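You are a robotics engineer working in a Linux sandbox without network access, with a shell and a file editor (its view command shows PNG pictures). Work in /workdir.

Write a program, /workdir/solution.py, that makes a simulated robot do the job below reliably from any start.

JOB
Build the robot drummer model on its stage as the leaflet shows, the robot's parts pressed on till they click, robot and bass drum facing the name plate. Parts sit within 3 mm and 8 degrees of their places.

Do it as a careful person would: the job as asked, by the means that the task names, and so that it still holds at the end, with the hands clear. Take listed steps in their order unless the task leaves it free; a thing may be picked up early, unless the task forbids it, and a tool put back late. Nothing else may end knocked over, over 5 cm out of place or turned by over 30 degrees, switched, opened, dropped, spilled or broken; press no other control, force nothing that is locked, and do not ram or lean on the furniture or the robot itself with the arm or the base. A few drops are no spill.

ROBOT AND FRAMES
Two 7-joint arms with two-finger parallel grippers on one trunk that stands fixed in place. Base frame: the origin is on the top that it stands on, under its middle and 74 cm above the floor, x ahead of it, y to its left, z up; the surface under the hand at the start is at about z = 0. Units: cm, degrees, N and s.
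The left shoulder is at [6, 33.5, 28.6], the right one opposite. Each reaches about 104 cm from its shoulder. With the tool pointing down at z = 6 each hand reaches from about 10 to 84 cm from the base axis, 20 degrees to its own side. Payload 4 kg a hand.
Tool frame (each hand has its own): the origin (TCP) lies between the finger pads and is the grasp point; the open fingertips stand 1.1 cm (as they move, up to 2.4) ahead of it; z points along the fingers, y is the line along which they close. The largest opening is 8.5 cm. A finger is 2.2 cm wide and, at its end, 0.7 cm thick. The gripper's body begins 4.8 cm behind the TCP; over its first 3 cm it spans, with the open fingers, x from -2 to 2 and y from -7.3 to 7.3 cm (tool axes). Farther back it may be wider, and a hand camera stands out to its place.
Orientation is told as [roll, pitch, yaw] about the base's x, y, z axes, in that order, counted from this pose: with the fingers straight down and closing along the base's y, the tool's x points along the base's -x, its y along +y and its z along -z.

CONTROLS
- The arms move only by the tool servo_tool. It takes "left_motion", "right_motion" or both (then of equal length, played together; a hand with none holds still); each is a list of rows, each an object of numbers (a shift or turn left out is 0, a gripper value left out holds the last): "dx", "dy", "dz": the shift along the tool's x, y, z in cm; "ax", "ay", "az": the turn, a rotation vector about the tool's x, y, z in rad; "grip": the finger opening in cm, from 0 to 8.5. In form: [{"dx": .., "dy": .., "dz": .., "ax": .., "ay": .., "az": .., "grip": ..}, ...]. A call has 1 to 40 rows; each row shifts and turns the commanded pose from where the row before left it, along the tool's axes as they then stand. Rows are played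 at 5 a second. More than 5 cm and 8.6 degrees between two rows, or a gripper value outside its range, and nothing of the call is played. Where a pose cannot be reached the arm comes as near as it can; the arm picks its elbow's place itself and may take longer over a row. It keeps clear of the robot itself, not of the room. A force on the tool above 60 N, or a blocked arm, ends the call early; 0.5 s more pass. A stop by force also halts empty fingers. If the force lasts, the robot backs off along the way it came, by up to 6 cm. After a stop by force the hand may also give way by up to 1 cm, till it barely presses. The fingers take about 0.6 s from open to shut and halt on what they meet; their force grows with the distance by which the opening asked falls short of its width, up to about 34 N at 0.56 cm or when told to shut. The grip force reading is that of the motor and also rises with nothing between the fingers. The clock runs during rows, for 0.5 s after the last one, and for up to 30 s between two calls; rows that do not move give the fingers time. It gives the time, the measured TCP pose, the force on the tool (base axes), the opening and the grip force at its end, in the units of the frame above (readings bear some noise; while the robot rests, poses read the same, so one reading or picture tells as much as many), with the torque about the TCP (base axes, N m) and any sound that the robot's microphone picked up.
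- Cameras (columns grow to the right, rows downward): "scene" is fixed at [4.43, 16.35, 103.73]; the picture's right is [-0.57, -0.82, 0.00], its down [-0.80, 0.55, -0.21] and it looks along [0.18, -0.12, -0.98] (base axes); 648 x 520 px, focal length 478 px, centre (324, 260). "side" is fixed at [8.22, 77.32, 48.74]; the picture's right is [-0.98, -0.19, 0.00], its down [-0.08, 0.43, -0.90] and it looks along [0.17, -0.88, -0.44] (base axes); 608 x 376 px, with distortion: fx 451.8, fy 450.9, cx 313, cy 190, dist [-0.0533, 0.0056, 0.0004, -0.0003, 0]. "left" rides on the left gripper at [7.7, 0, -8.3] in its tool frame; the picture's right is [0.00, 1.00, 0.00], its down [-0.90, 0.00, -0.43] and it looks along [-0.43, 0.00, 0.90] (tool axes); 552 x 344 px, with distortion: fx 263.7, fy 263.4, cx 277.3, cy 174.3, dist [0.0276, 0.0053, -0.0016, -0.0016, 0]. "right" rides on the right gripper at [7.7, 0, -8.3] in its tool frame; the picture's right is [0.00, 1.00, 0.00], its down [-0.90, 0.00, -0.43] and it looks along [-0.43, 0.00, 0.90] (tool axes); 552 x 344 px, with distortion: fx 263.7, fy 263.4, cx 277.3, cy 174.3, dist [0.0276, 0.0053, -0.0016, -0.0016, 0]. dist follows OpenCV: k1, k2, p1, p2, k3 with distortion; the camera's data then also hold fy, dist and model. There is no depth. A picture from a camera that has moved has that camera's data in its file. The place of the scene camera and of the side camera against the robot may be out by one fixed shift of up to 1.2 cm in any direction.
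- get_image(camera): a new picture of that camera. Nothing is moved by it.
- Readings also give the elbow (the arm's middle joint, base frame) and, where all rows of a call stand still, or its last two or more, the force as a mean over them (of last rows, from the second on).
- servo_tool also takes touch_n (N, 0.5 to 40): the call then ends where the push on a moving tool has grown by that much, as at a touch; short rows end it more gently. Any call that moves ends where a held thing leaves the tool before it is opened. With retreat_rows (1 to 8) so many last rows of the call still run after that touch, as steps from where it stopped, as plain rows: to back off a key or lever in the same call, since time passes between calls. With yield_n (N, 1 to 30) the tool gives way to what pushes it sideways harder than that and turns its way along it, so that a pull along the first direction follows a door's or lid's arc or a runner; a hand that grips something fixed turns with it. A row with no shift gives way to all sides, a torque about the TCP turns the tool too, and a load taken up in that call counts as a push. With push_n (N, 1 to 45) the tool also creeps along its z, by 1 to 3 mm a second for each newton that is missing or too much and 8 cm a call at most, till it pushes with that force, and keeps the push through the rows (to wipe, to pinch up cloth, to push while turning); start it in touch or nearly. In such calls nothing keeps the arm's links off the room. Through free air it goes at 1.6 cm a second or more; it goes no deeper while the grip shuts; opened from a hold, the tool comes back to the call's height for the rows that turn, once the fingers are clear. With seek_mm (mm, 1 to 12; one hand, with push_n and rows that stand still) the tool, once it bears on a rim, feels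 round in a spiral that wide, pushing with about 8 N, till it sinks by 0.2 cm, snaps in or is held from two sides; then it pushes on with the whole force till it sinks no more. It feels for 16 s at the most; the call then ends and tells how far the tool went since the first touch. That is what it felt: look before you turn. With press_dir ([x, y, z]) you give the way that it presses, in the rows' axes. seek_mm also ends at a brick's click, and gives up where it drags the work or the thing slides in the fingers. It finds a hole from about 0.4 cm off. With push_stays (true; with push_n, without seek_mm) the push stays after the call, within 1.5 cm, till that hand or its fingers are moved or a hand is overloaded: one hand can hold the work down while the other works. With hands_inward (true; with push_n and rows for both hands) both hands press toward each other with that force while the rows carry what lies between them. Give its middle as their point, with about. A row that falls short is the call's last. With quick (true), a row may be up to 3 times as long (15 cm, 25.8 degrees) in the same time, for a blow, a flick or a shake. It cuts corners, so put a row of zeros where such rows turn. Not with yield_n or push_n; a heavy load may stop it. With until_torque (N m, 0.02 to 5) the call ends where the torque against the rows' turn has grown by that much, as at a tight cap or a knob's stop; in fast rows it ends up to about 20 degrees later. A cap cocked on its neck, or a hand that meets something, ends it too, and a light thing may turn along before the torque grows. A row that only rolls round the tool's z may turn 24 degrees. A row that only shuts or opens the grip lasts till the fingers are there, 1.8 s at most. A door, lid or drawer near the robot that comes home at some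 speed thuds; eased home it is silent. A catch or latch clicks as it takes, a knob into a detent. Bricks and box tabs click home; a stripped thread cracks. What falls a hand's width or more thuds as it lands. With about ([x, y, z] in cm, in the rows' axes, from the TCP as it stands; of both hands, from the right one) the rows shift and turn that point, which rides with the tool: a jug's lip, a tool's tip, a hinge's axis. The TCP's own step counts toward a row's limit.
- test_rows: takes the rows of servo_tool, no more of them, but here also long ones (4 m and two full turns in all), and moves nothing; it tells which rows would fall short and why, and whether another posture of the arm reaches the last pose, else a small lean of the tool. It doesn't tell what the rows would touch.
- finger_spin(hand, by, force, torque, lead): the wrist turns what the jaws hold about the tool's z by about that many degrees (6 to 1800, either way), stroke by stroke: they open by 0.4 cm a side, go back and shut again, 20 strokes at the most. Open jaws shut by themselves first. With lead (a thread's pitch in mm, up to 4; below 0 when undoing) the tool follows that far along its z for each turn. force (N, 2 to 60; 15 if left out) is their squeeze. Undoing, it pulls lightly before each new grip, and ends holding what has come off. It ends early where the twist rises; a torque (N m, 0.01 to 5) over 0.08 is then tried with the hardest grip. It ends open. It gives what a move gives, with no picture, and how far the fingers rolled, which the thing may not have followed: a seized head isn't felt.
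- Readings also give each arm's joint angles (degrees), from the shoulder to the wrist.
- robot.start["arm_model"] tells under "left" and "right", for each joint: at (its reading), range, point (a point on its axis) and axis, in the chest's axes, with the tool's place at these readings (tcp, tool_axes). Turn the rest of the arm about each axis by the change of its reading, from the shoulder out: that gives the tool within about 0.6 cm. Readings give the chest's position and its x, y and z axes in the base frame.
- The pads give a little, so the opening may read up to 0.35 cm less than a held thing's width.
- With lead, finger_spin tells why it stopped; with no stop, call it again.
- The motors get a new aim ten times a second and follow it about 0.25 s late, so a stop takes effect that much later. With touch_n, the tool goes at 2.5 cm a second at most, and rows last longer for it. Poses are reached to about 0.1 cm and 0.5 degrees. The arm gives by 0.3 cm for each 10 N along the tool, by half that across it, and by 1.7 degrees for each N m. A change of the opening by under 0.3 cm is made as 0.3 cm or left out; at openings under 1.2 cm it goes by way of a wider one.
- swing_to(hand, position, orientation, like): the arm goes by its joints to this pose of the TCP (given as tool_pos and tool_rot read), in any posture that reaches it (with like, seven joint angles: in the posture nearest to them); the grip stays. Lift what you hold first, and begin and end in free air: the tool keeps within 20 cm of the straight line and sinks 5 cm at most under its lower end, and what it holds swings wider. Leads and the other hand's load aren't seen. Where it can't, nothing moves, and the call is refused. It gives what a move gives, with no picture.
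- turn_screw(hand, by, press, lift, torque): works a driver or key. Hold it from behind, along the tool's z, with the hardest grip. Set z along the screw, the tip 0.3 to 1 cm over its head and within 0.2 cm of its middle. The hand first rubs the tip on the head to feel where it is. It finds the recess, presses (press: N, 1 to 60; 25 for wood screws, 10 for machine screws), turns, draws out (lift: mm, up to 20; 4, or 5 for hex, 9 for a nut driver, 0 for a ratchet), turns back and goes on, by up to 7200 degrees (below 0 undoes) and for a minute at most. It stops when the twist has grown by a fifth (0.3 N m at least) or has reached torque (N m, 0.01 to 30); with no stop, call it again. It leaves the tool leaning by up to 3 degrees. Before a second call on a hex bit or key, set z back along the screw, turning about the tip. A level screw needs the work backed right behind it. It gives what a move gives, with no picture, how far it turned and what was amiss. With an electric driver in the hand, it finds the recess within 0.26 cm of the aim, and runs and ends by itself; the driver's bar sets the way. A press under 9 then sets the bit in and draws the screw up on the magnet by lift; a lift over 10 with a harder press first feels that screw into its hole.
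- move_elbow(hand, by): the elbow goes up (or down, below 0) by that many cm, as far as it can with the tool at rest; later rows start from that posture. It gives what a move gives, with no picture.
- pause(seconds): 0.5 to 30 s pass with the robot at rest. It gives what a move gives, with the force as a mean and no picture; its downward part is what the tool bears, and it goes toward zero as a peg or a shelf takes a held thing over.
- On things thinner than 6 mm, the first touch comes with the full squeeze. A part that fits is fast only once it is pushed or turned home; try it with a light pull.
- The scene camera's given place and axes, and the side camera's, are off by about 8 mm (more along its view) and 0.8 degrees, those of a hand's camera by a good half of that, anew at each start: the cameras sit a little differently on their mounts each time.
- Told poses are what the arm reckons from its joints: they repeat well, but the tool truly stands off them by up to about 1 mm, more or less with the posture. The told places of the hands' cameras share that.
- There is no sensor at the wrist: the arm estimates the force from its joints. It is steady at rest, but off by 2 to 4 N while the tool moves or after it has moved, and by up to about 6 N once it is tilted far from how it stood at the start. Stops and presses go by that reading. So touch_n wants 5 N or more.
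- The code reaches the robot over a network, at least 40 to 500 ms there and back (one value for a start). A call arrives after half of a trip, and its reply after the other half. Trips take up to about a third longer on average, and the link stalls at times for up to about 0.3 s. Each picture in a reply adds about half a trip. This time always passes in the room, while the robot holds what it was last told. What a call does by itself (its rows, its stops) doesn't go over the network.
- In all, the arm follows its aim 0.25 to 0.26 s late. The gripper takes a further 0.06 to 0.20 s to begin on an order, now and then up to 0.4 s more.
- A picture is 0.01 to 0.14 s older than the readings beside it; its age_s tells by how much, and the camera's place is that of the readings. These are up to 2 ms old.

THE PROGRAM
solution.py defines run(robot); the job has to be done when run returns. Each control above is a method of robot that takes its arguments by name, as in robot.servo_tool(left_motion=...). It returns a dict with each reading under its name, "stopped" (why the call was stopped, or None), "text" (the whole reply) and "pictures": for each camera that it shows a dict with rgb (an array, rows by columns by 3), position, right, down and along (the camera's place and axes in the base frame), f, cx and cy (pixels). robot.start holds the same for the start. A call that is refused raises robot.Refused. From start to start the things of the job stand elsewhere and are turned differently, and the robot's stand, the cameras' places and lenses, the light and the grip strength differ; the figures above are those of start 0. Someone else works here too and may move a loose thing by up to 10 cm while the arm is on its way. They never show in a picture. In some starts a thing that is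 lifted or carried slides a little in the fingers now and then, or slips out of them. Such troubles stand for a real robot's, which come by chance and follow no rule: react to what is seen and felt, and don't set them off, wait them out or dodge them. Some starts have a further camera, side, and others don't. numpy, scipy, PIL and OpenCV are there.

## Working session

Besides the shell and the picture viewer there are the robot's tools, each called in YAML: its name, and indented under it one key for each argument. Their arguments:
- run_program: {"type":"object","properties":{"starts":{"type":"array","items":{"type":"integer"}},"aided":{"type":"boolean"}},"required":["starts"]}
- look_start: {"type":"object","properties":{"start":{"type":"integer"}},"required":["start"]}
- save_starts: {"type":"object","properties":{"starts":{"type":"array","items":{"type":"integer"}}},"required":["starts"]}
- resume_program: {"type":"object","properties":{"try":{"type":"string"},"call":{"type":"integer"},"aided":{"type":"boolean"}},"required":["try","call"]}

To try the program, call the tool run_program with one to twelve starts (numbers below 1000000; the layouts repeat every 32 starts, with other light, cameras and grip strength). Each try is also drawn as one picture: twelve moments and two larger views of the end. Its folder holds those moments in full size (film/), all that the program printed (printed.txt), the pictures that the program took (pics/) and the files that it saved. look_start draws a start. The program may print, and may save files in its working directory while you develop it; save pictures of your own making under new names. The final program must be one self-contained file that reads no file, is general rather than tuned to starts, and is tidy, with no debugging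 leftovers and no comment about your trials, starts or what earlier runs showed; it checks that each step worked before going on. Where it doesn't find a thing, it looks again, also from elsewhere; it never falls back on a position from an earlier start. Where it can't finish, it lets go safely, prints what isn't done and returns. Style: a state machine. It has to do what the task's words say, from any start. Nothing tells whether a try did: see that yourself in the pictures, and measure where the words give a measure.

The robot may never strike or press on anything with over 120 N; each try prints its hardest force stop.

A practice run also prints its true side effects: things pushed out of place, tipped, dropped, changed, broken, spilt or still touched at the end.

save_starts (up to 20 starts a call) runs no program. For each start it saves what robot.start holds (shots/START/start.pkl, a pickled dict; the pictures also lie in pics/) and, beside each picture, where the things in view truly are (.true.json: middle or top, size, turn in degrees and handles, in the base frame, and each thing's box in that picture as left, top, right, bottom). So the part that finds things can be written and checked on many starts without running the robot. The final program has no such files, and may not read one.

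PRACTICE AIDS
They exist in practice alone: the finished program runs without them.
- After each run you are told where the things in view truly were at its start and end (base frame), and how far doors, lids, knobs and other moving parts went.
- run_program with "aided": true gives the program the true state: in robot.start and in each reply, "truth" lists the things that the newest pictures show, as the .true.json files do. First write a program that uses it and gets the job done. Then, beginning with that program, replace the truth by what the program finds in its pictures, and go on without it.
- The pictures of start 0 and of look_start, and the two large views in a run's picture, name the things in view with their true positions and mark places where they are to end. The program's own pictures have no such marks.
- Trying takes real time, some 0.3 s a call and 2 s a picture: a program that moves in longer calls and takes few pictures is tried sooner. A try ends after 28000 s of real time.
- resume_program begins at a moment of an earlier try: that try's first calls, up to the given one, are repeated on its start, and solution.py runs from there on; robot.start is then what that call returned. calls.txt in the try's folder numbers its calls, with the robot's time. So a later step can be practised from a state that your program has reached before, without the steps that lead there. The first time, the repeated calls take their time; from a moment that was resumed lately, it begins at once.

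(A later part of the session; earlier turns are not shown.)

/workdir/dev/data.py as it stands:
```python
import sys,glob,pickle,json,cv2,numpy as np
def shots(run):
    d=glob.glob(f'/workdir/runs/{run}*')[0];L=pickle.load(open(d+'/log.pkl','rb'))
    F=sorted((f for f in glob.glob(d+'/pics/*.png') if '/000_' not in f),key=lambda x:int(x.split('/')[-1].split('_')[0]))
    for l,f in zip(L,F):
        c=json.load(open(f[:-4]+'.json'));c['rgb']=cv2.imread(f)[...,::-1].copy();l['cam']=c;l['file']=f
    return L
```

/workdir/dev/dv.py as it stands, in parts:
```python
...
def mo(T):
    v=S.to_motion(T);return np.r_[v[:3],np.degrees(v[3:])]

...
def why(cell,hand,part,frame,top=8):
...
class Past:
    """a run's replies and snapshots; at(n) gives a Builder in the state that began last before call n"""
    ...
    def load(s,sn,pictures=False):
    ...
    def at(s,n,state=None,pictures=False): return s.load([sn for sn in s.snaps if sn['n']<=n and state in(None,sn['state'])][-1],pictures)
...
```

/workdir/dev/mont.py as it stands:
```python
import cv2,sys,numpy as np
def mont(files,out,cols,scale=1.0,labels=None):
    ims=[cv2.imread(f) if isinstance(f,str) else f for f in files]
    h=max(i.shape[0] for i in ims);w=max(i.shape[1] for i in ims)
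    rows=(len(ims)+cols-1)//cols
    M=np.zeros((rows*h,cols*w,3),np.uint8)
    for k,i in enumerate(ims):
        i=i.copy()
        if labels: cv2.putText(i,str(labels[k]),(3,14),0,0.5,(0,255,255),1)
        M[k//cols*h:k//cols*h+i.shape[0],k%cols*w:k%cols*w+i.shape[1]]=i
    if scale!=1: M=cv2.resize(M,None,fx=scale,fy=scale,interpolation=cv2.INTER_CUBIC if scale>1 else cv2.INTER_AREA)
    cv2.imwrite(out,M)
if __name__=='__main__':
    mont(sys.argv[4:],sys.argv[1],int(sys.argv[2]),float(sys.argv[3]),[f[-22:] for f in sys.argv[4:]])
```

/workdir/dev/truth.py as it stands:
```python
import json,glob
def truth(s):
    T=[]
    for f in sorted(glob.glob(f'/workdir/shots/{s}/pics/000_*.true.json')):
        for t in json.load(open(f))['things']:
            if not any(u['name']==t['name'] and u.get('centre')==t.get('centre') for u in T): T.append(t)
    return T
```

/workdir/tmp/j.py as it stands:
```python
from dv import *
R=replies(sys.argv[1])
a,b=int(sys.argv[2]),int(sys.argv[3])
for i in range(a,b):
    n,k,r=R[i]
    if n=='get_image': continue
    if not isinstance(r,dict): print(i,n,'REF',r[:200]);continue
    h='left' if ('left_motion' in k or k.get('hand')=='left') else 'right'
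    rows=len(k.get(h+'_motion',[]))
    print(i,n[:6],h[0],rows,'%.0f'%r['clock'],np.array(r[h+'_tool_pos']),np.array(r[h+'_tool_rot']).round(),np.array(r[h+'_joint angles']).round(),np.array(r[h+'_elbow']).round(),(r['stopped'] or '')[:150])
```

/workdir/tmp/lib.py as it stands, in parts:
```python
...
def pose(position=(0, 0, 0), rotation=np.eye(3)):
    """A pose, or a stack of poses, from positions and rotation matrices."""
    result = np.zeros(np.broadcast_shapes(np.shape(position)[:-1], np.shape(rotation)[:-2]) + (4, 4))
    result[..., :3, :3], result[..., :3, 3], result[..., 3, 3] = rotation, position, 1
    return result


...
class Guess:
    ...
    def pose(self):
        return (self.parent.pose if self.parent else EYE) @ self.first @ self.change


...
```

run_program:
  starts: [11,21,2,5,8,9]

```text
start 11: the program ran to its end; ended at 109 s after 53 calls; force stops 0; side effects: none; picture: runs/023_start11/film.png
truly, at the start (base frame, cm): model stage middle [32.3, -2.5, 2.2], turned -90.0 degrees; model bass drum middle [37.8, 17.5, 5.3], turned -90.0 degrees; small model tom middle [17.5, 23.8, 2.3], turned 144.0 degrees; large model tom middle [17.1, 34.3, 2.7], turned 58.0 degrees; model floor tom middle [38.3, 30.0, 3.5], turned -90.0 degrees; model snare drum middle [17.9, 4.8, 3.4], turned 159.0 degrees; model cymbal stand middle [28.3, 14.5, 6.3], turned -90.0 degrees; large model cymbal middle [0.2, 10.6, 0.8], turned -44.0 degrees; model cymbal stand middle [49.0, -16.5, 4.8], turned 30.0 degrees; small model cymbal middle [15.9, -6.3, 1.7], turned 20.0 degrees; seated robot legs middle [38.3, -35.5, 3.7], turned -90.0 degrees; robot torso middle [38.8, -27.0, 3.6], turned -90.0 degrees; robot arm middle [13.4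, -25.2, 1.5], turned -118.0 degrees; robot arm middle [19.9, -42.0, 1.0], turned -91.0 degrees; robot head middle [23.3, -36.5, 2.2], turned -90.0 degrees; drummer leaflet middle [58.2, -2.5, 13.3], turned -90.0 degrees
truly, at the end (base frame, cm): model stage middle [32.3, -2.5, 2.2], turned -90.0 degrees; model bass drum middle [37.8, 17.5, 5.3], turned -90.0 degrees; small model tom middle [17.5, 23.8, 2.3], turned 144.0 degrees; large model tom middle [17.1, 34.3, 2.7], turned 58.0 degrees; model floor tom middle [38.3, 30.0, 3.5], turned -90.0 degrees; model snare drum middle [17.9, 4.8, 3.4], turned 159.0 degrees; model cymbal stand middle [28.3, 14.5, 6.3], turned -90.0 degrees; large model cymbal middle [0.2, 10.6, 0.8], turned -44.0 degrees; model cymbal stand middle [49.0, -16.5, 4.8], turned 30.0 degrees; small model cymbal middle [15.9, -6.3, 1.7], turned 20.0 degrees; seated robot legs middle [38.3, -35.5, 3.7], turned -90.0 degrees; robot torso middle [38.8, -27.0, 3.6], turned -90.0 degrees; robot arm middle [13.4, -25.2, 1.5], turned -118.0 degrees; robot arm middle [19.9, -42.0, 1.0], turned -91.0 degrees; robot head middle [23.3, -36.5, 2.2], turned -90.0 degrees; teal band t-shirt middle [32.8, 56.9, 3.6], its own corners (two of the hem, then the upper outer ends) [[32.3, 64.8, 0.5], [33.1, 57.6, 0.5], [22.9, 52.0, 0.5], [40.4, 62.4, 0.5]], the middle of its top edge [30.4, 48.5, 0.9], 21% lying open
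SURVEY, stage: the left arm fell short of its path
SURVEY, stage: the right arm was stopped: stopped in row 5 (right hand): the arm was blocked (upper arm on something outside); the commanded pose is now the measured one
SURVEY, stage: the right arm was stopped: stopped in row 1 (right hand): the arm was blocked (upper arm on something outside); the commanded pose is now the measured one
Not done: legs, torso, right arm, left arm, head, snare drum, floor tom, bass drum, large tom, small tom, large cymbal's stand, small cymbal's stand, large cymbal, small cymbal
clock 108 setbacks 3

start 21: the program ran to its end; ended at 1397 s after 647 calls; force stops 0; side effects: none; picture: runs/023_start21/film.png
truly, at the start (base frame, cm): model stage middle [37.3, -7.5, 2.2], turned -90.0 degrees; model bass drum middle [42.8, 12.5, 5.3], turned -90.0 degrees; small model tom middle [24.5, -8.0, 2.3], turned -124.0 degrees; large model tom middle [19.1, 26.8, 2.7], turned 175.0 degrees; model floor tom middle [43.3, 25.0, 3.5], turned -90.0 degrees; model snare drum middle [7.9, 8.7, 2.5], turned -119.0 degrees; model cymbal stand middle [33.3, 9.5, 6.3], turned -90.0 degrees; large model cymbal middle [20.2, 2.3, 1.7], turned 155.0 degrees; model cymbal stand middle [52.5, -24.8, 5.4], turned 3.0 degrees; small model cymbal middle [17.1, -15.0, 1.3], turned -50.0 degrees; seated robot legs middle [43.4, -40.5, 3.7], turned -90.0 degrees; robot torso middle [43.8, -32.0, 3.6], turned -90.0 degrees; robot arm middle [15.4, -34.3, 0.6], turned 151.0 degrees; robot arm middle [20.4, -26.6, 1.5], turned -168.0 degrees; robot head middle [28.3, -41.5, 2.2], turned -90.0 degrees; drummer leaflet middle [63.5, -0.2, 13.3], turned -89.0 degrees
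truly, at the end (base frame, cm): model stage middle [37.4, -7.5, 2.2], turned -90.0 degrees; model bass drum middle [32.2, -7.5, 6.9], turned -90.0 degrees; small model tom middle [32.2, -10.1, 11.7], turned -42.0 degrees; large model tom middle [32.2, -4.9, 12.1], turned -105.0 degrees; model floor tom middle [40.2, -0.9, 5.1], turned 29.0 degrees; model snare drum middle [40.1, -14.1, 5.0], turned -119.0 degrees; model cymbal stand middle [32.2, 2.3, 7.9], turned -30.0 degrees; large model cymbal middle [32.2, 2.3, 13.1], turned 175.0 degrees; model cymbal stand middle [32.1, -17.3, 7.9], turned -17.0 degrees; small model cymbal middle [32.2, -17.3, 13.1], turned -129.0 degrees; seated robot legs middle [41.7, -7.5, 5.3], turned -90.0 degrees; robot torso middle [43.2, -7.5, 9.8], turned -90.0 degrees; robot arm middle [15.4, -34.3, 0.6], turned 151.0 degrees; robot arm middle [40.6, -4.3, 11.0], turned -90.0 degrees; robot head middle [43.2, -7.4, 12.8], turned -89.0 degrees; teal band t-shirt middle [37.7, 51.9, 3.6], its own corners (two of the hem, then the upper outer ends) [[37.3, 59.8, 0.5], [38.1, 52.6, 0.5], [27.9, 47.0, 0.5], [45.4, 57.4, 0.5]], the middle of its top edge [35.4, 43.5, 0.9], 21% lying open
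truly, parts that move: cooler swing button slides from 0 (shut) to 1 (open) mm: -0 at the start, -0 to -0 on the way, -0 at the end
PICK, left arm: there is no way to grip it
PICK, left arm: there is no way to grip it
PICK, left arm: there is no way to grip it
PICK, left arm: there is no way to grip it
PICK, left arm: there is no way to grip it
PICK, left arm: there is no way to grip it
PICK, left arm: there is no way to grip it
PICK, left arm: there is no way to grip it
PICK, left arm: there is no way to grip it
PICK, left arm: there is no way to grip it
PICK, left arm: there is no way to grip it
PICK, left arm: there is no way to grip it
Not done: left arm
clock 1397 setbacks 12

start 2: the program ran to its end; ended at 1094 s after 593 calls; force stops 0; side effects: none; picture: runs/023_start2/film.png
truly, at the start (base frame, cm): model stage middle [38.0, -2.5, 2.2], turned -90.0 degrees; model bass drum middle [43.5, 17.5, 5.3], turned -90.0 degrees; small model tom middle [23.6, 5.9, 2.3], turned -124.0 degrees; large model tom middle [15.9, 32.7, 1.8], turned -133.0 degrees; model floor tom middle [43.9, 30.1, 3.5], turned -90.0 degrees; model snare drum middle [34.0, 23.5, 3.4], turned -90.0 degrees; model cymbal stand middle [34.0, 14.5, 6.3], turned -90.0 degrees; large model cymbal middle [16.0, 7.0, 0.8], turned 34.0 degrees; model cymbal stand middle [34.2, -18.2, 6.3], turned -21.0 degrees; small model cymbal middle [20.7, -9.9, 1.7], turned 178.0 degrees; seated robot legs middle [44.1, -35.4, 3.7], turned -90.0 degrees; robot torso middle [44.5, -26.9, 3.6], turned -90.0 degrees; robot arm middle [14.4, -23.8, 0.6], turned -137.0 degrees; robot arm middle [23.7, -26.8, 1.5], turned -162.0 degrees; robot head middle [31.6, -42.8, 1.8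], turned -127.0 degrees; drummer leaflet middle [63.2, -2.5, 13.3], turned -90.0 degrees
truly, at the end (base frame, cm): model stage middle [38.1, -2.5, 2.2], turned -90.0 degrees; model bass drum middle [32.9, -2.5, 6.9], turned -92.0 degrees; small model tom middle [32.8, -5.1, 11.7], turned 175.0 degrees; large model tom middle [33.0, 0.1, 12.1], turned -92.0 degrees; model floor tom middle [40.8, 4.1, 5.1], turned 29.0 degrees; model snare drum middle [40.8, -9.1, 5.0], turned 169.0 degrees; model cymbal stand middle [32.9, 7.3, 7.9], turned -130.0 degrees; large model cymbal middle [32.9, 7.3, 13.1], turned 94.0 degrees; model cymbal stand middle [32.9, -12.3, 7.9], turned 19.0 degrees; small model cymbal middle [32.9, -12.3, 13.1], turned 178.0 degrees; seated robot legs middle [42.4, -2.5, 5.3], turned -90.0 degrees; robot torso middle [43.9, -2.5, 9.8], turned -90.0 degrees; robot arm middle [41.2, 0.7, 11.0], turned -89.0 degrees; robot arm middle [41.3, -5.7, 11.0], turned -89.0 degrees; robot head middle [43.9, -2.5, 12.8], turned -89.0 degrees; teal band t-shirt middle [37.8, 56.9, 3.6], its own corners (two of the hem, then the upper outer ends) [[37.3, 64.8, 0.5], [38.1, 57.6, 0.5], [27.9, 52.0, 0.5], [45.4, 62.4, 0.5]], the middle of its top edge [35.4, 48.5, 0.9], 21% lying open
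truly, parts that move: seventh cooler louvre turns from 0 (shut) to 35 (open) degrees: 0 at the start, 0 to 0 on the way, 0 at the end; cooler swing button slides from 0 (shut) to 1 (open) mm: -0 at the start, -0 to -0 on the way, -0 at the end
SEAT, large tom: it does not go onto its peg
The drummer is built.
clock 1094 setbacks 1

start 5: the program ran to its end; ended at 987 s after 522 calls; force stops 0; side effects: none; picture: runs/023_start5/film.png
truly, at the start (base frame, cm): model stage middle [37.3, -7.5, 2.2], turned -90.0 degrees; model bass drum middle [42.8, 12.5, 5.3], turned -90.0 degrees; small model tom middle [19.2, 23.3, 2.3], turned 156.0 degrees; large model tom middle [20.6, 30.4, 2.7], turned 73.0 degrees; model floor tom middle [43.3, 25.0, 3.5], turned -90.0 degrees; model snare drum middle [8.4, 9.1, 2.5], turned 77.0 degrees; model cymbal stand middle [33.3, 9.5, 6.3], turned -90.0 degrees; large model cymbal middle [22.9, 1.0, 1.7], turned -90.0 degrees; model cymbal stand middle [54.1, -22.3, 4.7], turned -60.0 degrees; small model cymbal middle [8.5, -3.4, 0.8], turned 14.0 degrees; seated robot legs middle [43.4, -40.5, 3.7], turned -90.0 degrees; robot torso middle [43.8, -32.0, 3.6], turned -90.0 degrees; robot arm middle [18.3, -29.7, 1.5], turned -94.0 degrees; robot arm middle [28.2, -34.0, 2.4], turned -90.0 degrees; robot head middle [30.7, -48.2, 1.7], turned -145.0 degrees; drummer leaflet middle [63.6, -7.9, 13.3], turned -91.0 degrees
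truly, at the end (base frame, cm): model stage middle [37.4, -7.3, 2.2], turned -90.0 degrees; model bass drum middle [32.2, -7.3, 6.9], turned -90.0 degrees; small model tom middle [32.2, -9.9, 11.7], turned 136.0 degrees; large model tom middle [32.2, -4.8, 12.1], turned 131.0 degrees; model floor tom middle [40.2, -0.7, 5.1], turned 29.0 degrees; model snare drum middle [40.3, -13.8, 5.0], turned -43.0 degrees; model cymbal stand middle [32.1, 2.5, 7.9], turned -50.0 degrees; large model cymbal middle [32.2, 2.4, 13.1], turned -11.0 degrees; model cymbal stand middle [32.3, -17.1, 7.9], turned 131.0 degrees; small model cymbal middle [32.3, -17.2, 13.1], turned -26.0 degrees; seated robot legs middle [41.8, -7.2, 5.3], turned -89.0 degrees; robot torso middle [43.2, -7.2, 9.8], turned -89.0 degrees; robot arm middle [40.6, -4.1, 11.0], turned -89.0 degrees; robot arm middle [40.7, -10.4, 11.0], turned -89.0 degrees; robot head middle [43.2, -7.2, 12.8], turned -90.0 degrees; teal band t-shirt middle [37.7, 51.9, 3.6], its own corners (two of the hem, then the upper outer ends) [[37.3, 59.8, 0.5], [38.1, 52.6, 0.5], [27.9, 47.0, 0.5], [45.4, 57.4, 0.5]], the middle of its top edge [35.4, 43.5, 0.9], 21% lying open
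truly, parts that move: seventh cooler louvre turns from 0 (shut) to 35 (open) degrees: 0 at the start, 0 to 0 on the way, 0 at the end; cooler swing button slides from 0 (shut) to 1 (open) mm: -0 at the start, -0 to -0 on the way, -0 at the end
The drummer is built.
clock 987 setbacks 0

start 8: the program ran to its end; ended at 1068 s after 498 calls; force stops 0; side effects: none; picture: runs/023_start8/film.png
truly, at the start (base frame, cm): model stage middle [37.3, -7.5, 2.2], turned -90.0 degrees; model bass drum middle [42.8, 12.5, 5.3], turned -90.0 degrees; small model tom middle [12.9, -0.8, 1.4], turned 48.0 degrees; large model tom middle [19.8, 32.5, 1.8], turned 113.0 degrees; model floor tom middle [43.3, 25.0, 3.5], turned -90.0 degrees; model snare drum middle [13.7, 20.5, 2.5], turned -115.0 degrees; model cymbal stand middle [33.3, 9.5, 6.3], turned -90.0 degrees; large model cymbal middle [18.6, 9.8, 1.7], turned 108.0 degrees; model cymbal stand middle [44.1, -23.4, 6.3], turned 112.0 degrees; small model cymbal middle [21.1, -4.3, 1.7], turned -164.0 degrees; seated robot legs middle [43.3, -40.5, 3.7], turned -90.0 degrees; robot torso middle [43.8, -32.0, 3.6], turned -90.0 degrees; robot arm middle [28.2, -26.5, 2.4], turned -90.0 degrees; robot arm middle [28.2, -34.0, 2.4], turned -90.0 degrees; robot head middle [19.0, -32.8, 2.2], turned -68.0 degrees; drummer leaflet middle [63.3, -6.1, 13.3], turned -91.0 degrees
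truly, at the end (base frame, cm): model stage middle [37.4, -7.4, 2.2], turned -90.0 degrees; model bass drum middle [32.3, -7.4, 6.9], turned -90.0 degrees; small model tom middle [32.3, -9.9, 11.7], turned 108.0 degrees; large model tom middle [32.3, -4.8, 12.1], turned -167.0 degrees; model floor tom middle [40.2, -0.8, 5.1], turned 50.0 degrees; model snare drum middle [40.3, -14.0, 5.0], turned 125.0 degrees; model cymbal stand middle [32.2, 2.4, 7.9], turned -50.0 degrees; large model cymbal middle [32.2, 2.4, 13.1], turned -131.0 degrees; model cymbal stand middle [32.3, -17.2, 7.9], turned 112.0 degrees; small model cymbal middle [32.3, -17.2, 13.1], turned 173.0 degrees; seated robot legs middle [41.8, -7.4, 5.3], turned -90.0 degrees; robot torso middle [43.2, -7.4, 9.8], turned -90.0 degrees; robot arm middle [40.6, -4.2, 11.0], turned -90.0 degrees; robot arm middle [40.7, -10.6, 11.0], turned -90.0 degrees; robot head middle [43.2, -7.4, 12.8], turned -90.0 degrees; teal band t-shirt middle [37.8, 51.9, 3.6], its own corners (two of the hem, then the upper outer ends) [[37.3, 59.8, 0.5], [38.1, 52.6, 0.5], [27.9, 47.0, 0.5], [45.4, 57.4, 0.5]], the middle of its top edge [35.4, 43.5, 0.9], 21% lying open
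truly, parts that move: cooler swing button slides from 0 (shut) to 1 (open) mm: -0 at the start, -0 to -0 on the way, -0 at the end
CARRY, small cymbal: the right arm was stopped: stopped in row 5 (right hand): the held thing left the tool; the commanded pose is now the measured one
The drummer is built.
clock 1068 setbacks 1

start 9: the program ran to its end; ended at 1273 s after 651 calls; force stops 0; side effects: none; picture: runs/023_start9/film.png
truly, at the start (base frame, cm): model stage middle [33.9, -1.5, 2.2], turned -91.0 degrees; model bass drum middle [39.7, 18.4, 5.3], turned -91.0 degrees; small model tom middle [4.7, 11.9, 1.4], turned 165.0 degrees; large model tom middle [17.5, 35.4, 2.7], turned 21.0 degrees; model floor tom middle [40.4, 30.9, 3.5], turned -91.0 degrees; model snare drum middle [17.4, 24.4, 3.4], turned -15.0 degrees; model cymbal stand middle [30.1, 15.6, 6.3], turned -91.0 degrees; large model cymbal middle [18.6, 14.5, 1.7], turned -132.0 degrees; model cymbal stand middle [36.1, -17.6, 6.3], turned -105.0 degrees; small model cymbal middle [17.7, -2.2, 1.7], turned -58.0 degrees; seated robot legs middle [39.5, -34.6, 3.7], turned -91.0 degrees; robot torso middle [40.1, -26.1, 3.6], turned -91.0 degrees; robot arm middle [24.7, -42.0, 0.6], turned 3.0 degrees; robot arm middle [18.8, -26.2, 1.5], turned 162.0 degrees; robot head middle [20.2, -36.5, 2.2], turned 56.0 degrees; drummer leaflet middle [58.2, -2.5, 13.3], turned -90.0 degrees
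truly, at the end (base frame, cm): model stage middle [33.9, -1.5, 2.2], turned -91.0 degrees; model bass drum middle [28.8, -1.4, 6.9], turned -91.0 degrees; small model tom middle [28.7, -4.1, 11.7], turned 105.0 degrees; large model tom middle [28.8, 1.1, 12.1], turned 81.0 degrees; model floor tom middle [36.8, 5.0, 5.1], turned -110.0 degrees; model snare drum middle [36.7, -8.1, 5.0], turned -15.0 degrees; model cymbal stand middle [28.9, 8.4, 7.9], turned -110.0 degrees; large model cymbal middle [28.9, 8.3, 13.1], turned -111.0 degrees; model cymbal stand middle [28.6, -11.2, 7.9], turned -105.0 degrees; small model cymbal middle [28.6, -11.2, 13.1], turned -77.0 degrees; seated robot legs middle [38.3, -1.6, 5.3], turned -91.0 degrees; robot torso middle [39.7, -1.6, 9.8], turned -90.0 degrees; robot arm middle [24.7, -42.0, 0.6], turned 3.0 degrees; robot arm middle [37.2, 1.6, 11.0], turned -90.0 degrees; robot head middle [39.7, -1.6, 12.8], turned -90.0 degrees; teal band t-shirt middle [32.8, 56.9, 3.6], its own corners (two of the hem, then the upper outer ends) [[32.3, 64.8, 0.5], [33.1, 57.6, 0.5], [22.9, 52.0, 0.5], [40.4, 62.4, 0.5]], the middle of its top edge [30.4, 48.5, 0.9], 21% lying open
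PICK, left arm: there is no way to grip it
PICK, left arm: there is no way to grip it
PICK, left arm: there is no way to grip it
PICK, left arm: there is no way to grip it
PICK, left arm: there is no way to grip it
PICK, left arm: there is no way to grip it
PICK, left arm: there is no way to grip it
PICK, left arm: there is no way to grip it
PICK, left arm: there is no way to grip it
PICK, left arm: there is no way to grip it
PICK, left arm: there is no way to grip it
PICK, left arm: there is no way to grip it
CARRY, large tom: the right arm was stopped: stopped in row 2 (right hand): the arm was blocked (upper arm on something outside); the commanded pose is now the measured one
CARRY, large tom: the right arm was stopped: stopped in row 2 (right hand): the arm was blocked (upper arm on something outside); the commanded pose is now the measured one
PICK, large cymbal: the fingers did not close on it
Not done: left arm
clock 1273 setbacks 15
```

```bash
cd /workdir && dev/py tmp/j.py 023_start11 1 54 | cut -c1-200; python3 dev/sm.py '023_start2' '023_start9'
```

```text
1 servo_ l 4 2 [35.94 20.05 20.98] [-0. -0. -0.] [  81.   55.  112.  117.  -50.   91. -136.] [13. -1. 52.] 
2 servo_ r 3 3 [ 35.97 -20.02  21.01] [ 0. -0. -0.] [-34.  40. -91. 114.  43.  72. 107.] [ 27. -49.  61.] 
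3 move_e l 0 6 [35.94 20.05 20.96] [ 0.  0. -0.] [  84.   22.   80.  117.  -25.   61. -172.] [ 9. 17. 67.] 
4 move_e r 0 8 [ 36.02 -20.    20.99] [ 0.  0. -0.] [-14.  14. -44. 114.  12.  56. 144.] [ 15. -36.  70.] 
5 swing_ r 0 11 [ 35.98 -20.01  21.  ] [-0.  0.  0.] [ 20.  10.  -3. 115.   1.  55. 156.] [ 13. -31.  70.] 
6 servo_ r 9 14 [27.55 -2.   18.96] [  0. -10.  -0.] [ 54.  15. -10. 114.  15.  48. 107.] [ 13. -25.  69.] 
8 servo_ r 38 23 [ 35.12 -14.48  19.51] [ -0. -20.  90.] [ 47.  11.  37. 124. -35.  49. -77.] [ 12. -27.  70.] 
10 swing_ r 0 26 [ 35.08 -14.45  19.5 ] [  0. -20.  90.] [ 17.  10.   2. 123. -27.  45. -86.] [ 13. -31.  70.] 
11 servo_ r 15 30 [ 27.66 -35.49  18.14] [ 21.   3. -10.] [  -5.    6.   30.  133.  -24.   57. -139.] [ 10. -34.  70.] 
13 servo_ r 17 34 [ 31.02 -35.33  19.73] [  0.  -2. 100.] [  5.   2.  14. 128.  -4.  52. -69.] [  7. -33.  71.] 
15 servo_ r 13 38 [ 25.62 -26.96  19.36] [  0.  -6. 180.] [ 16.   0.   1. 131.  -2.  55. -13.] [  6. -33.  71.] 
17 servo_ r 9 42 [ 36.92 -22.22  18.35] [  24.   -0. -140.] [ 34.  13.  -9. 124.  35.  50. -26.] [ 14. -28.  70.] 
19 servo_ r 10 45 [24.57 -7.07 19.3 ] [  0.  -6. 170.] [ 38.  13. -12. 116.  -4.  54. -59.] [ 14. -28.  70.] 
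21 move_e l 0 47 [35.99 20.01 20.94] [ 0.  0. -0.] [  83.   20.   77.  117.  -23.   60. -174.] [ 9. 18. 68.] 
22 servo_ l 2 48 [36.12 23.14 21.5 ] [ 0.  0. 15.] [  84.   26.   90.  118.  -29.   65. -175.] [ 9. 14. 66.] 
23 move_e l 0 49 [36.13 23.13 21.51] [ 0.  0. 15.] [  84.   26.   90.  118.  -29.   65. -175.] [ 9. 14. 66.] 
24 servo_ l 2 50 [36.06 26.17 22.02] [ 0. -0. 31.] [  80.   34.  101.  119.  -36.   72. -175.] [11.  9. 63.] 
25 move_e l 0 52 [36.05 26.15 22.03] [ 0. -0. 31.] [  80.   34.  101.  119.  -36.   72. -175.] [11.  9. 63.] 
26 servo_ l 2 53 [35.46 29.12 22.56] [-0.  0. 46.] [  74.   43.  110.  120.  -40.   81. -175.] [15.  5. 59.] 
27 move_e l 0 54 [35.48 29.09 22.57] [ 0.  0. 46.] [  74.   43.  110.  120.  -40.   81. -175.] [16.  5. 59.] 
28 servo_ l 2 55 [34.85 31.84 22.97] [-0. -0. 61.] [  65.   52.  119.  121.  -44.   91. -175.] [22.  3. 54.] 
29 move_e l 0 56 [34.86 31.83 22.98] [ 0. -0. 61.] [  65.   52.  118.  121.  -44.   91. -175.] [22.  3. 54.] 
30 servo_ l 2 57 [34.67 32.23 23.06] [-0.  0. 64.] [  63.   54.  120.  121.  -44.   93. -175.] [23.  3. 53.] 
31 move_e l 0 58 [34.66 32.22 23.06] [ 0.  0. 64.] [  63.   54.  120.  121.  -44.   93. -175.] [23.  3. 53.] 
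32 move_e l 0 60 [34.66 32.23 23.06] [ 0.  0. 64.] [  63.   54.  120.  121.  -44.   93. -175.] [23.  3. 53.] 
33 servo_ l 2 61 [34.66 32.23 23.06] [ 0.  0. 64.] [  63.   54.  120.  121.  -44.   93. -175.] [23.  3. 53.] 
34 move_e l 0 62 [34.66 32.23 23.06] [ 0.  0. 64.] [  63.   54.  120.  121.  -44.   93. -175.] [23.  3. 53.] 
35 move_e l 0 63 [34.66 32.22 23.06] [ 0.  0. 64.] [  63.   54.  120.  121.  -44.   93. -175.] [23.  3. 53.] 
36 servo_ l 2 64 [34.66 32.23 23.06] [ 0.  0. 64.] [  63.   54.  120.  121.  -44.   93. -175.] [23.  3. 53.] 
37 servo_ r 20 70 [25.57 -7.15 19.78] [  -0.   -2. -169.] [ -3.  31. -76. 115.  31.  62. -77.] [ 27. -35.  65.] stopped in row 5 (right hand): the arm was blocked (upper arm on something outside); the
38 swing_to REF it found no way there; nothing moved
39 move_e r 0 72 [25.59 -7.14 19.79] [  -1.   -2. -169.] [  1.  24. -65. 115.  23.  58. -67.] [ 23. -34.  67.] 
40 servo_ r 2 73 [25.75 -6.82 19.65] [  -0.   -1. -155.] [ -2.  32. -77. 114.  33.  63. -64.] [ 27. -35.  65.] 
41 swing_to REF it found no way there; nothing moved
42 move_e r 0 75 [25.75 -6.84 19.64] [  -0.   -1. -155.] [ -2.  31. -77. 114.  33.  63. -65.] [ 27. -35.  65.] 
43 servo_ r 2 76 [25.76 -6.88 19.87] [  -0.   -1. -154.] [ -2.  32. -79. 114.  35.  64. -66.] [ 28. -35.  64.] stopped in row 1 (right hand): the arm was blocked (upper arm on something outside); the 
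44 move_e l 0 77 [34.66 32.22 23.07] [ 0. -0. 64.] [  63.   54.  120.  121.  -44.   93. -175.] [23.  3. 53.] 
45 servo_ l 2 79 [33.82 34.64 23.48] [ 0.  0. 78.] [  53.   62.  128.  121.  -45.  102. -175.] [30.  4. 48.] 
46 move_e l 0 80 [33.79 34.65 23.47] [ 0.  0. 78.] [  53.   62.  128.  121.  -45.  102. -175.] [30.  4. 48.] 
47 servo_ l 2 81 [32.64 36.91 23.77] [-0. -0. 93.] [  43.   68.  135.  122.  -45.  111. -175.] [36.  8. 44.] 
48 swing_ l 0 96 [32.63 36.87 23.88] [ 0.  0. 93.] [ 14.  -1.  22. 121.   0.  60.  96.] [ 6. 34. 71.] 
49 servo_ l 3 97 [31.97 38.09 23.93] [  0.   0. 100.] [ 13.  -2.  24. 122.   1.  60.  91.] [ 5. 34. 71.] 
50 swing_ r 0 102 [25.71 -6.86 19.87] [  -0.   -1. -154.] [ 51.  11.  -2. 116.  -0.  53. -26.] [ 12. -27.  70.] 
51 servo_ r 16 106 [ 31.91 -38.06  24.1 ] [ -0.   0. 100.] [ 18.  -2.  29. 122.   1.  60. -70.] [  5. -34.  71.] 
52 servo_ l 3 107 [32.07 38.02 24.02] [  0.   0. 100.] [ 13.  -2.  23. 122.   1.  60.  90.] [ 5. 34. 71.] 
53 servo_ r 3 108 [ 31.98 -37.98  23.98] [ -0.   0. 100.] [ 18.  -2.  29. 122.   1.  60. -70.] [  5. -34.  71.] 
== 023_start2
   0 #0 : SURVEY
  95 #46 legs: f P(r 3.60/3.60 t10) c L.. S h0.16 p28*>-0.00 k
 170 #71 torso: f P(r 2.79/2.85 t0) c L.. S h0.14 p28*>0.01 k
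 202 #95 right arm: fiii P(r 1.59/1.55 t27) c PASS(l 1.20/1.20 t38) c L.. S h0.10 p8>0.09 k pr p28* k
 320 #154 left arm: f P(r 1.59/1.55 t27) c PASS(l 1.20/1.20 t30) c L.. S h0.12 p8>0.10 k pr p28* k
 411 #200 head: fiii P(r 2.61/2.65 t18) c L.. S h0.68 p12>0.40 p28*>0.00 k
 490 #239 snare dru: f P(l 4.35/4.40 t15) c L.. S p8>-0.02 k
 546 #266 floor tom: f P(l 4.59/4.60 t15) c L.. S h0.02 p8>0.01 k
 606 #294 bass drum: f P(l 3.99/4.00 t1) c L.. S h0.07 p8>0.06 k
 660 #321 large tom: f P(l 3.99/4.00 t44) c L.. S h0.92 p12>0.87 L.. S h0.92 p12>0.86 L.. S h0.90 p12>0.85 L.. S h0.91 p12>0.85 L.. S h0.91 p12>0.86 !! it does not go onto its peg#381  c L.. S h0.94 p12>0.87 L.. S h0.87 p12>0.83 L.. S h0.93 p12>0.88 L.. S h0.95 p12>0.87 L.. S h0.01 p8>-0.02 k
 801 #443 small tom: f P(r 3.00/3.00 t2) c L.. S h0.01 p8>-0.02 k
 847 #469 large cymstand: f P(l 1.17/1.20 t15) c L.. S h0.05 p8>0.03 k
 900 #500 small cymstand: f P(r 1.17/1.20 t15) c L.. S h0.07 p8>0.05 k
 954 #526 large cym: f P(l 1.29/1.30 t15) c L.. S h-0.04 p8>-0.04 k
1003 #551 small cym: f P(r 1.29/1.30 t15) c L.. S h-0.02 p8>-0.03 k
1055 #579 : REVIEW FINISH
1094 #593 1 106.480: END
== 023_start9
   0 #0 : SURVEY
  87 #45 legs: f P(r 3.59/3.60 t0) c L.. S h0.14 p28*>0.02 k
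 167 #71 torso: fii P(r 2.83/2.85 t10) c L.. S h0.16 p28*>-0.00 k
 242 #111 right arm: f P(l 1.60/1.55 t3) c PASS(r 1.20/1.20 t66) c~ L.. S h0.08 p8>0.06 k pr p28* k
 357 #168 left arm: f P !! there is no way to grip it#168  f P !! there is no way to grip it#170  f P !! there is no way to grip it#172  SURVEY f P !! there is no way to grip it#220  f P !! there is no way to grip it#222  f P !! there is no way to grip it#224  f P !! there is no way to grip it#226  SURVEY f P !! there is no way to grip it#270  f P !! there is no way to grip it#272  f P !! there is no way to grip it#274  f P !! there is no way to grip it#276  SURVEY f P !! there is no way to grip it#321 
 676 #323 head: fii P(r 2.60/2.65 t40) c L.. S h0.66 p12>0.46 p28*>-0.04 k
 760 #365 snare dru: f P(r 4.37/4.40 t1) c L.. S h-0.03 p8>-0.04 k
 812 #391 floor tom: f P(l 4.60/4.60 t1) c L.. S h-0.08 p8>-0.10 k
 859 #419 bass drum: f P(l 3.99/4.00 t11) c L.. S h0.13 p8>0.10 k
 911 #450 large tom: f P(l 3.97/4.00 t43) c !! the right arm was stopped: stopped in#464  c !! the right arm was stopped: stopped in#471  c L.. S p8>-0.08 k
 982 #495 small tom: f P(r 3.00/3.00 t1) c L.. S h0.01 p8>0.00 k
1039 #522 large cymstand: f P(l 1.20/1.20 t15) c L.. S h0.02 p8>0.01 k
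1082 #549 small cymstand: f P(r 1.20/1.20 t15) c L.. S h0.05 p8>0.04 k
1127 #575 large cym: f P !! the fingers did not close on it#582  fiii P(l 1.28/1.30 t15) c L.. S h-0.00 p8>-0.01 k
1194 #614 small cym: f P(r 1.28/1.30 t15) c L.. S h-0.04 p8>-0.05 k
1245 #640 : REVIEW FINISH
1273 #651 15 147.26: END
```

View /workdir/runs/023_start11/film.png

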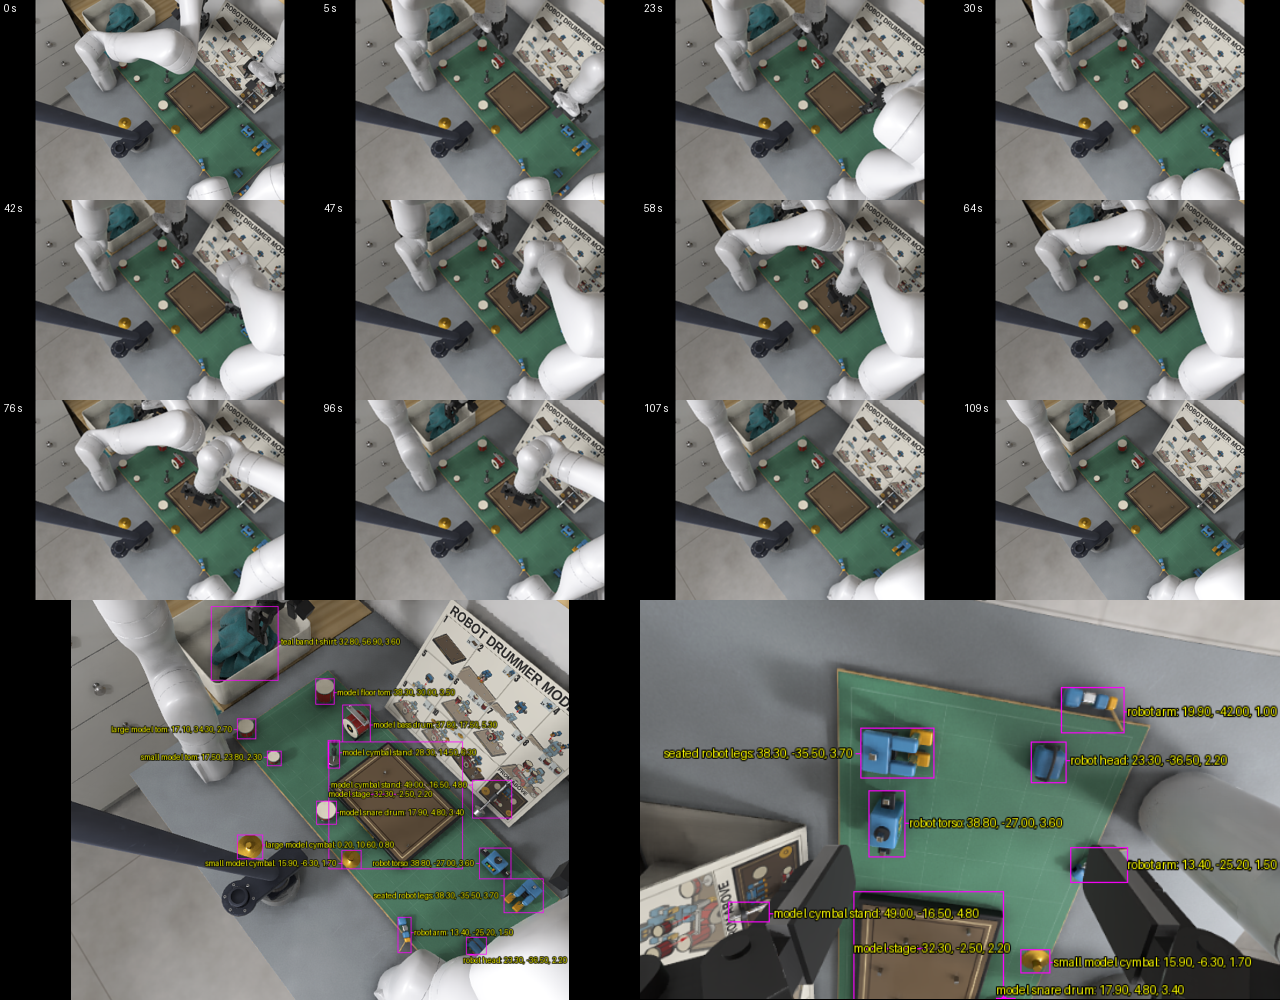

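```bash
cd /workdir && dev/py tmp/j.py 023_start9 450 480 | cut -c1-200; cat > tmp/k.py <<'E'
from dv import *
for run,n in (('023_start9',168),('023_start21',None)):
    p=Past(run)
    n=n or [s['n'] for s in p.snaps if s['state']=='PICK' and s['part']==3][0]
    b=p.at(n,'PICK');part=b.part;print(run,part.name,mo(part.pose),part.pose[:3,:3].T)
    for h in b.cell.hands: why(b.cell,h,part,part.pose,5)
E
dev/py tmp/k.py
```

```text
451 servo_ l 20 916 [20.67 31.65  8.14] [  3. -45. 125.] [ 32.  40.  -1. 128.  16.  57.   7.] [29. 19. 61.] 
453 servo_ l 3 918 [19.17 33.3   6.1 ] [  1. -44. 126.] [ 32.  42.   0. 133.  18.  48.   4.] [30. 18. 60.] 
454 servo_ l 8 920 [18.18 34.74  4.25] [  1. -44. 126.] [ 32.  45.   2. 136.  20.  42.   2.] [32. 17. 58.] 
455 servo_ l 1 922 [18.15 34.67  4.24] [  1. -43. 126.] [ 32.  45.   2. 136.  20.  42.   2.] [32. 17. 58.] 
456 servo_ l 5 924 [18.16 34.65  7.7 ] [  1. -43. 126.] [ 32.  39.   1. 136.  19.  48.   4.] [29. 20. 62.] 
458 servo_ l 18 928 [30.14  1.31 17.21] [   1.  -44. -174.] [ 34.  44.   2.  84. -27.  89. -28.] [30. 17. 59.] 
459 servo_ r 36 938 [ 22.22 -31.87  19.9 ] [101. -71.  96.] [  3.  64. -14.  99.   7. 112. -29.] [ 44. -31.  47.] 
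460 servo_ r 20 942 [ 24.37 -35.51  27.64] [-59. -80. -76.] [  8.  49. -26. 106.  22. 118.   0.] [ 37. -29.  56.] 
461 servo_ r 7 944 [ 29.4  -34.41  24.25] [  -8.  -70. -114.] [ 18.  43. -19. 104.  29. 107.   8.] [ 33. -25.  60.] 
462 move_e r 0 946 [ 29.41 -34.43  24.25] [  -8.  -70. -114.] [ 22.  42. -12. 104.  28. 105.  12.] [ 32. -23.  60.] 
463 servo_ r 2 946 [ 30.16 -34.72  23.1 ] [   7.  -66. -127.] [ 23.  39. -12. 106.  30. 100.   8.] [ 31. -23.  61.] 
464 servo_ r 2 948 [ 30.72 -34.96  21.73] [  13.  -62. -132.] [ 23.  39. -11. 107.  31.  96.   5.] [ 30. -23.  61.] stopped in row 2 (right hand): the arm was blocked (upper arm on something outside);
465 servo_ l 4 949 [30.1   1.3  21.17] [   1.  -44. -174.] [ 34.  40.   2.  82. -27.  94. -31.] [29. 18. 61.] 
466 servo_ r 4 950 [ 30.58 -35.    22.12] [  12.  -63. -131.] [ 23.  39. -11. 107.  30.  97.   6.] [ 30. -23.  61.] stopped in row 3 (right hand): the arm was blocked (upper arm on something outside);
470 servo_ l 4 952 [29.95  1.29 17.17] [   1.  -44. -174.] [ 34.  44.   2.  85. -27.  88. -28.] [30. 17. 59.] 
471 servo_ r 2 954 [ 30.4  -34.49  21.65] [   6.  -63. -125.] [ 23.  39. -12. 107.  30.  96.   7.] [ 30. -23.  61.] stopped in row 2 (right hand): the arm was blocked (upper arm on something outside);
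472 servo_ l 4 955 [29.97  1.29 21.17] [   1.  -44. -174.] [ 33.  40.   2.  83. -27.  93. -31.] [29. 18. 61.] 
473 servo_ r 4 956 [ 30.27 -34.54  22.09] [   5.  -64. -123.] [ 23.  39. -13. 107.  30.  98.   8.] [ 30. -23.  61.] stopped in row 3 (right hand): the arm was blocked (upper arm on something outside);
477 servo_ l 4 958 [29.97  1.32 17.15] [   0.  -44. -173.] [ 34.  44.   2.  85. -27.  89. -29.] [31. 17. 59.] 
478 swing_ r 0 960 [ 30.27 -34.53  22.09] [   5.  -63. -123.] [ 31.  38.  -2. 108.  28.  94.  14.] [ 29. -20.  62.] 
479 servo_ r 36 967 [25.77 -0.95 22.44] [ -4. -31.  10.] [ 54.  14. -35. 120.  49.  57.  70.] [ 12. -25.  69.] 
023_start9 left arm [ 22.07 -40.69   0.68  72.07 -65.65  69.97] [[ 0.04  0.01  1.  ]
 [-1.   -0.05  0.04]
 [ 0.05 -1.    0.01]]
left tilt ok 214 reach ok 0
right tilt ok 214 reach ok 44
   g 1096 w 1.25 tilt 42 lee 27 [('board', -0.05), ('rack', 0.63)]
   g 556 w 1.55 tilt 42 lee 23 [('board', -0.15), ('rack', -0.08)]
   g 494 w 1.55 tilt 42 lee 22 [('board', -0.17), ('rack', 0.04)]
   g 1062 w 1.25 tilt 42 lee 27 [('board', -0.28), ('rack', 0.74)]
   g 432 w 1.55 tilt 42 lee 22 [('board', -0.39), ('rack', 0.16)]
023_start21 left arm [ 17.08 -36.78   0.82 -88.46 -56.05 -92.43] [[-0.06  0.02  1.  ]
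 [ 0.88 -0.48  0.06]
 [ 0.48  0.88  0.01]]
left tilt ok 214 reach ok 128
   g 441 w 1.55 tilt 3 lee 11 [('trunk', -0.74), ('board', -0.35)]
   g 503 w 1.55 tilt 3 lee 10 [('trunk', -0.75), ('board', -0.08)]
   g 565 w 1.55 tilt 3 lee 10 [('trunk', -0.76), ('board', 0.21)]
   g 317 w 1.55 tilt 3 lee 11 [('trunk', -0.79), ('board', -0.53)]
   g 379 w 1.55 tilt 3 lee 11 [('trunk', -0.8), ('board', -0.2)]
right tilt ok 214 reach ok 18
   g 511 w 1.55 tilt 36 lee 9 [('board', -0.2), ('head', -0.15)]
   g 449 w 1.55 tilt 36 lee 9 [('head', -0.42), ('board', -0.15)]
   g 573 w 1.55 tilt 36 lee 10 [('board', -0.44), ('head', 0.15)]
   g 387 w 1.55 tilt 36 lee 9 [('head', -0.74), ('board', -0.47)]
   g 325 w 1.55 tilt 36 lee 8 [('head', -1.19), ('board', -0.87)]
```

```bash
cd /workdir && sed -n '/PICK large tom/,/CHECK large tom/p' runs/023_start2/log.txt | grep -v "load True" | cut -c1-190 | awk 'NR<22 || NR>62' ; cat dev/pv.py; dev/py dev/pv.py 023_start2 334 335 336 337 338 339; python3 - <<'E'
import pickle,numpy as np
R=pickle.load(open('/workdir/tmp/rooms.pkl','rb'))
for n,(st,bo,le,m) in R.items(): print(n,st[:2,3].round(1),bo[:2,3].round(1),le[:2,3].round(1),np.degrees(np.arctan2(bo[1,0],bo[0,0])).round(1))
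E
```

```text
 660 #321 PICK large tom left
 668 #323    refine True 0.45 [-0.05  0.01 -0.06 -1.19  0.82  0.  ]
 674 #326    grip left at [16.03 32.65  0.02] g [ 0.   -1.04  3.34] [ 0.    0.71 -0.71] w 3.99/4.00 tilt 44
 675 #327 CARRY large tom left
 686 #331    watch [-12.25  -6.91  15.2 ] own [8.99 8.93 7.85]
 686 #331 LINE_UP large tom left
 686 #333    measure 2 [0.76 0.34 0.6 ] stage [ 0.01 -0.05  0.12] [-0.   -0.24  3.51  0.05 -0.81 -0.  ] [ 0.01  0.07  0.01  0.32  0.08 -0.32]
 690 #337    measure 2 [0.76 0.32 0.6 ] stage [-0.03  0.03 -0.03] [-0.07 -0.07  1.25 -0.18  0.44 -0.  ] [ 0.02  0.07  0.03  0.23  0.14 -0.5 ]
 690 #337 SEAT large tom left
 694 #339    stop left row 5 (l [33.79  0.84 14.6 ] [3.7 0.1 0.9] h 0.92
 696 #340    push (12,) {} [ 0.03  0.03 -0.06]  [ 3.5  2.8 10.8] h 0.87
 697 #341 LINE_UP large tom left
 697 #343    measure 2 [0.75 0.34 0.59] stage [ 0.02 -0.04  0.02] [ 0.05 -0.03  2.32 -0.17 -0.36  0.  ] [ 0.01  0.08  0.02  0.24  0.06 -0.44]
 700 #347    measure 2 [0.76 0.32 0.59] stage [-0.01  0.02 -0.02] [-0.06  0.03  1.25  0.02  0.21  0.  ] [ 0.01  0.07  0.03  0.19  0.18 -0.47]
 700 #347 SEAT large tom left
 704 #349    stop left row 5 (l [33.73  0.91 14.58] [ 4.2 -2.   0.6] h 0.92
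 706 #350    push (12,) {} [ 0.07  0.04 -0.06]  [ 3.4  0.2 11.5] h 0.86
 707 #351 LINE_UP large tom left
 707 #353    measure 2 [0.75 0.33 0.59] stage [ 0.02 -0.01  0.02] [ 0.07 -0.1   2.35 -0.34 -0.02  0.  ] [ 0.02  0.07  0.02  0.25  0.03 -0.77]
 710 #357    measure 2 [0.76 0.32 0.6 ] stage [-0.01  0.01 -0.01] [ 0.07  0.04  1.29  0.41 -0.13 -0.  ] [ 0.02  0.07  0.02  0.23  0.07 -0.82]
 710 #357 SEAT large tom left
 784 #426    stop left row 5 (l [34.22  0.91 14.59] [3.  0.3 1.1] h 0.95
 786 #427    push (12,) {} [ 0.    0.07 -0.08]  [ 2.4  2.7 12.6] h 0.87
 787 #428 LINE_UP large tom left
 787 #430    measure 2 [0.75 0.35 0.59] stage [ 0.04 -0.03  0.  ] [-0.11 -0.25  2.26 -0.18 -0.03  0.  ] [-0.    0.07  0.01  0.2   0.2  -3.18]
 790 #434    measure 2 [0.75 0.34 0.58] stage [-0.03 -0.    0.  ] [ 0.01  0.09  1.31  0.62 -0.1  -0.  ] [ 0.    0.07  0.02  0.22  0.2  -3.26]
 790 #434 SEAT large tom left
 796 #436    stop left row 12 ( [33.7   0.9  13.72] [2.1 0.1 1.5] h 0.01
 797 #437    push (8,) {} [ 0.02  0.01 -0.03]  [1.8 1.7 7.6] h -0.02
 797 #439    measure 2 [0.76 0.34 0.59] stage [ 0.03  0.02 -0.04] [ 0.19  0.11  0.01 -0.06  0.34 -0.  ] [-0.    0.06  0.02  0.15  0.13 -3.98]
 801 #441 CHECK large tom left
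# usage: pv.py RUN n1 n2 ... [crop=cx,cy,size] : montage of the get_image calls with those numbers
from dv import *
run=sys.argv[1];R=replies(run);ims=[]
for a in sys.argv[2:]:
    n,*c=a.split(':');n=int(n)
    while R[n][0]!='get_image': n+=1
    im=list(decode(R[n][2])['pictures'].values())[0]['rgb'][...,::-1];im=(255*(im/255.)**.7).astype(np.uint8)
    if c:
        x,y,s=map(int,c[0].split(','));im=cv2.resize(cv2.getRectSubPix(im,(int(s*1.6),s),(x,y)),(640,400),interpolation=cv2.INTER_CUBIC)
    else: im=cv2.resize(im,(640,400),interpolation=cv2.INTER_CUBIC)
    cv2.putText(im,f'{n} {R[n][1]["camera"]}',(5,18),0,.6,(0,255,255),2);ims.append(im)
mont(ims,'/workdir/tmp/a.png',2)
0 [37.3 -2.5] [34.5 -2.5] [54.1 -4. ] 0.0
1 [37.3 -2.5] [34.4 -2.4] [52.7 -5. ] -0.1
3 [39.1  2.9] [34.1  2.4] [52.9  0.5] 0.2
4 [37.3  2.4] [34.3  2.3] [51.6  4.7] -0.2
6 [39.5 -3.7] [34.4 -2.4] [54.2 -3.3] -0.1
7 [37.3 -2.5] [34.2 -2.5] [53.8 -2.6] -0.4
15 [37.3 -2.5] [34.4 -2.6] [53.2 -4.8] 0.0
21 [37.4 -7.5] [34.4 -7.6] [54.3 -0.4] -0.0
23 [37.3 -2.6] [34.2 -2.5] [53.8 -2.5] 0.1
25 [37.3  2.4] [34.3  2.3] [53.8  2.5] -0.3
27 [37.3 -2.4] [34.3 -2.3] [53.9 -2.4] 0.0
```

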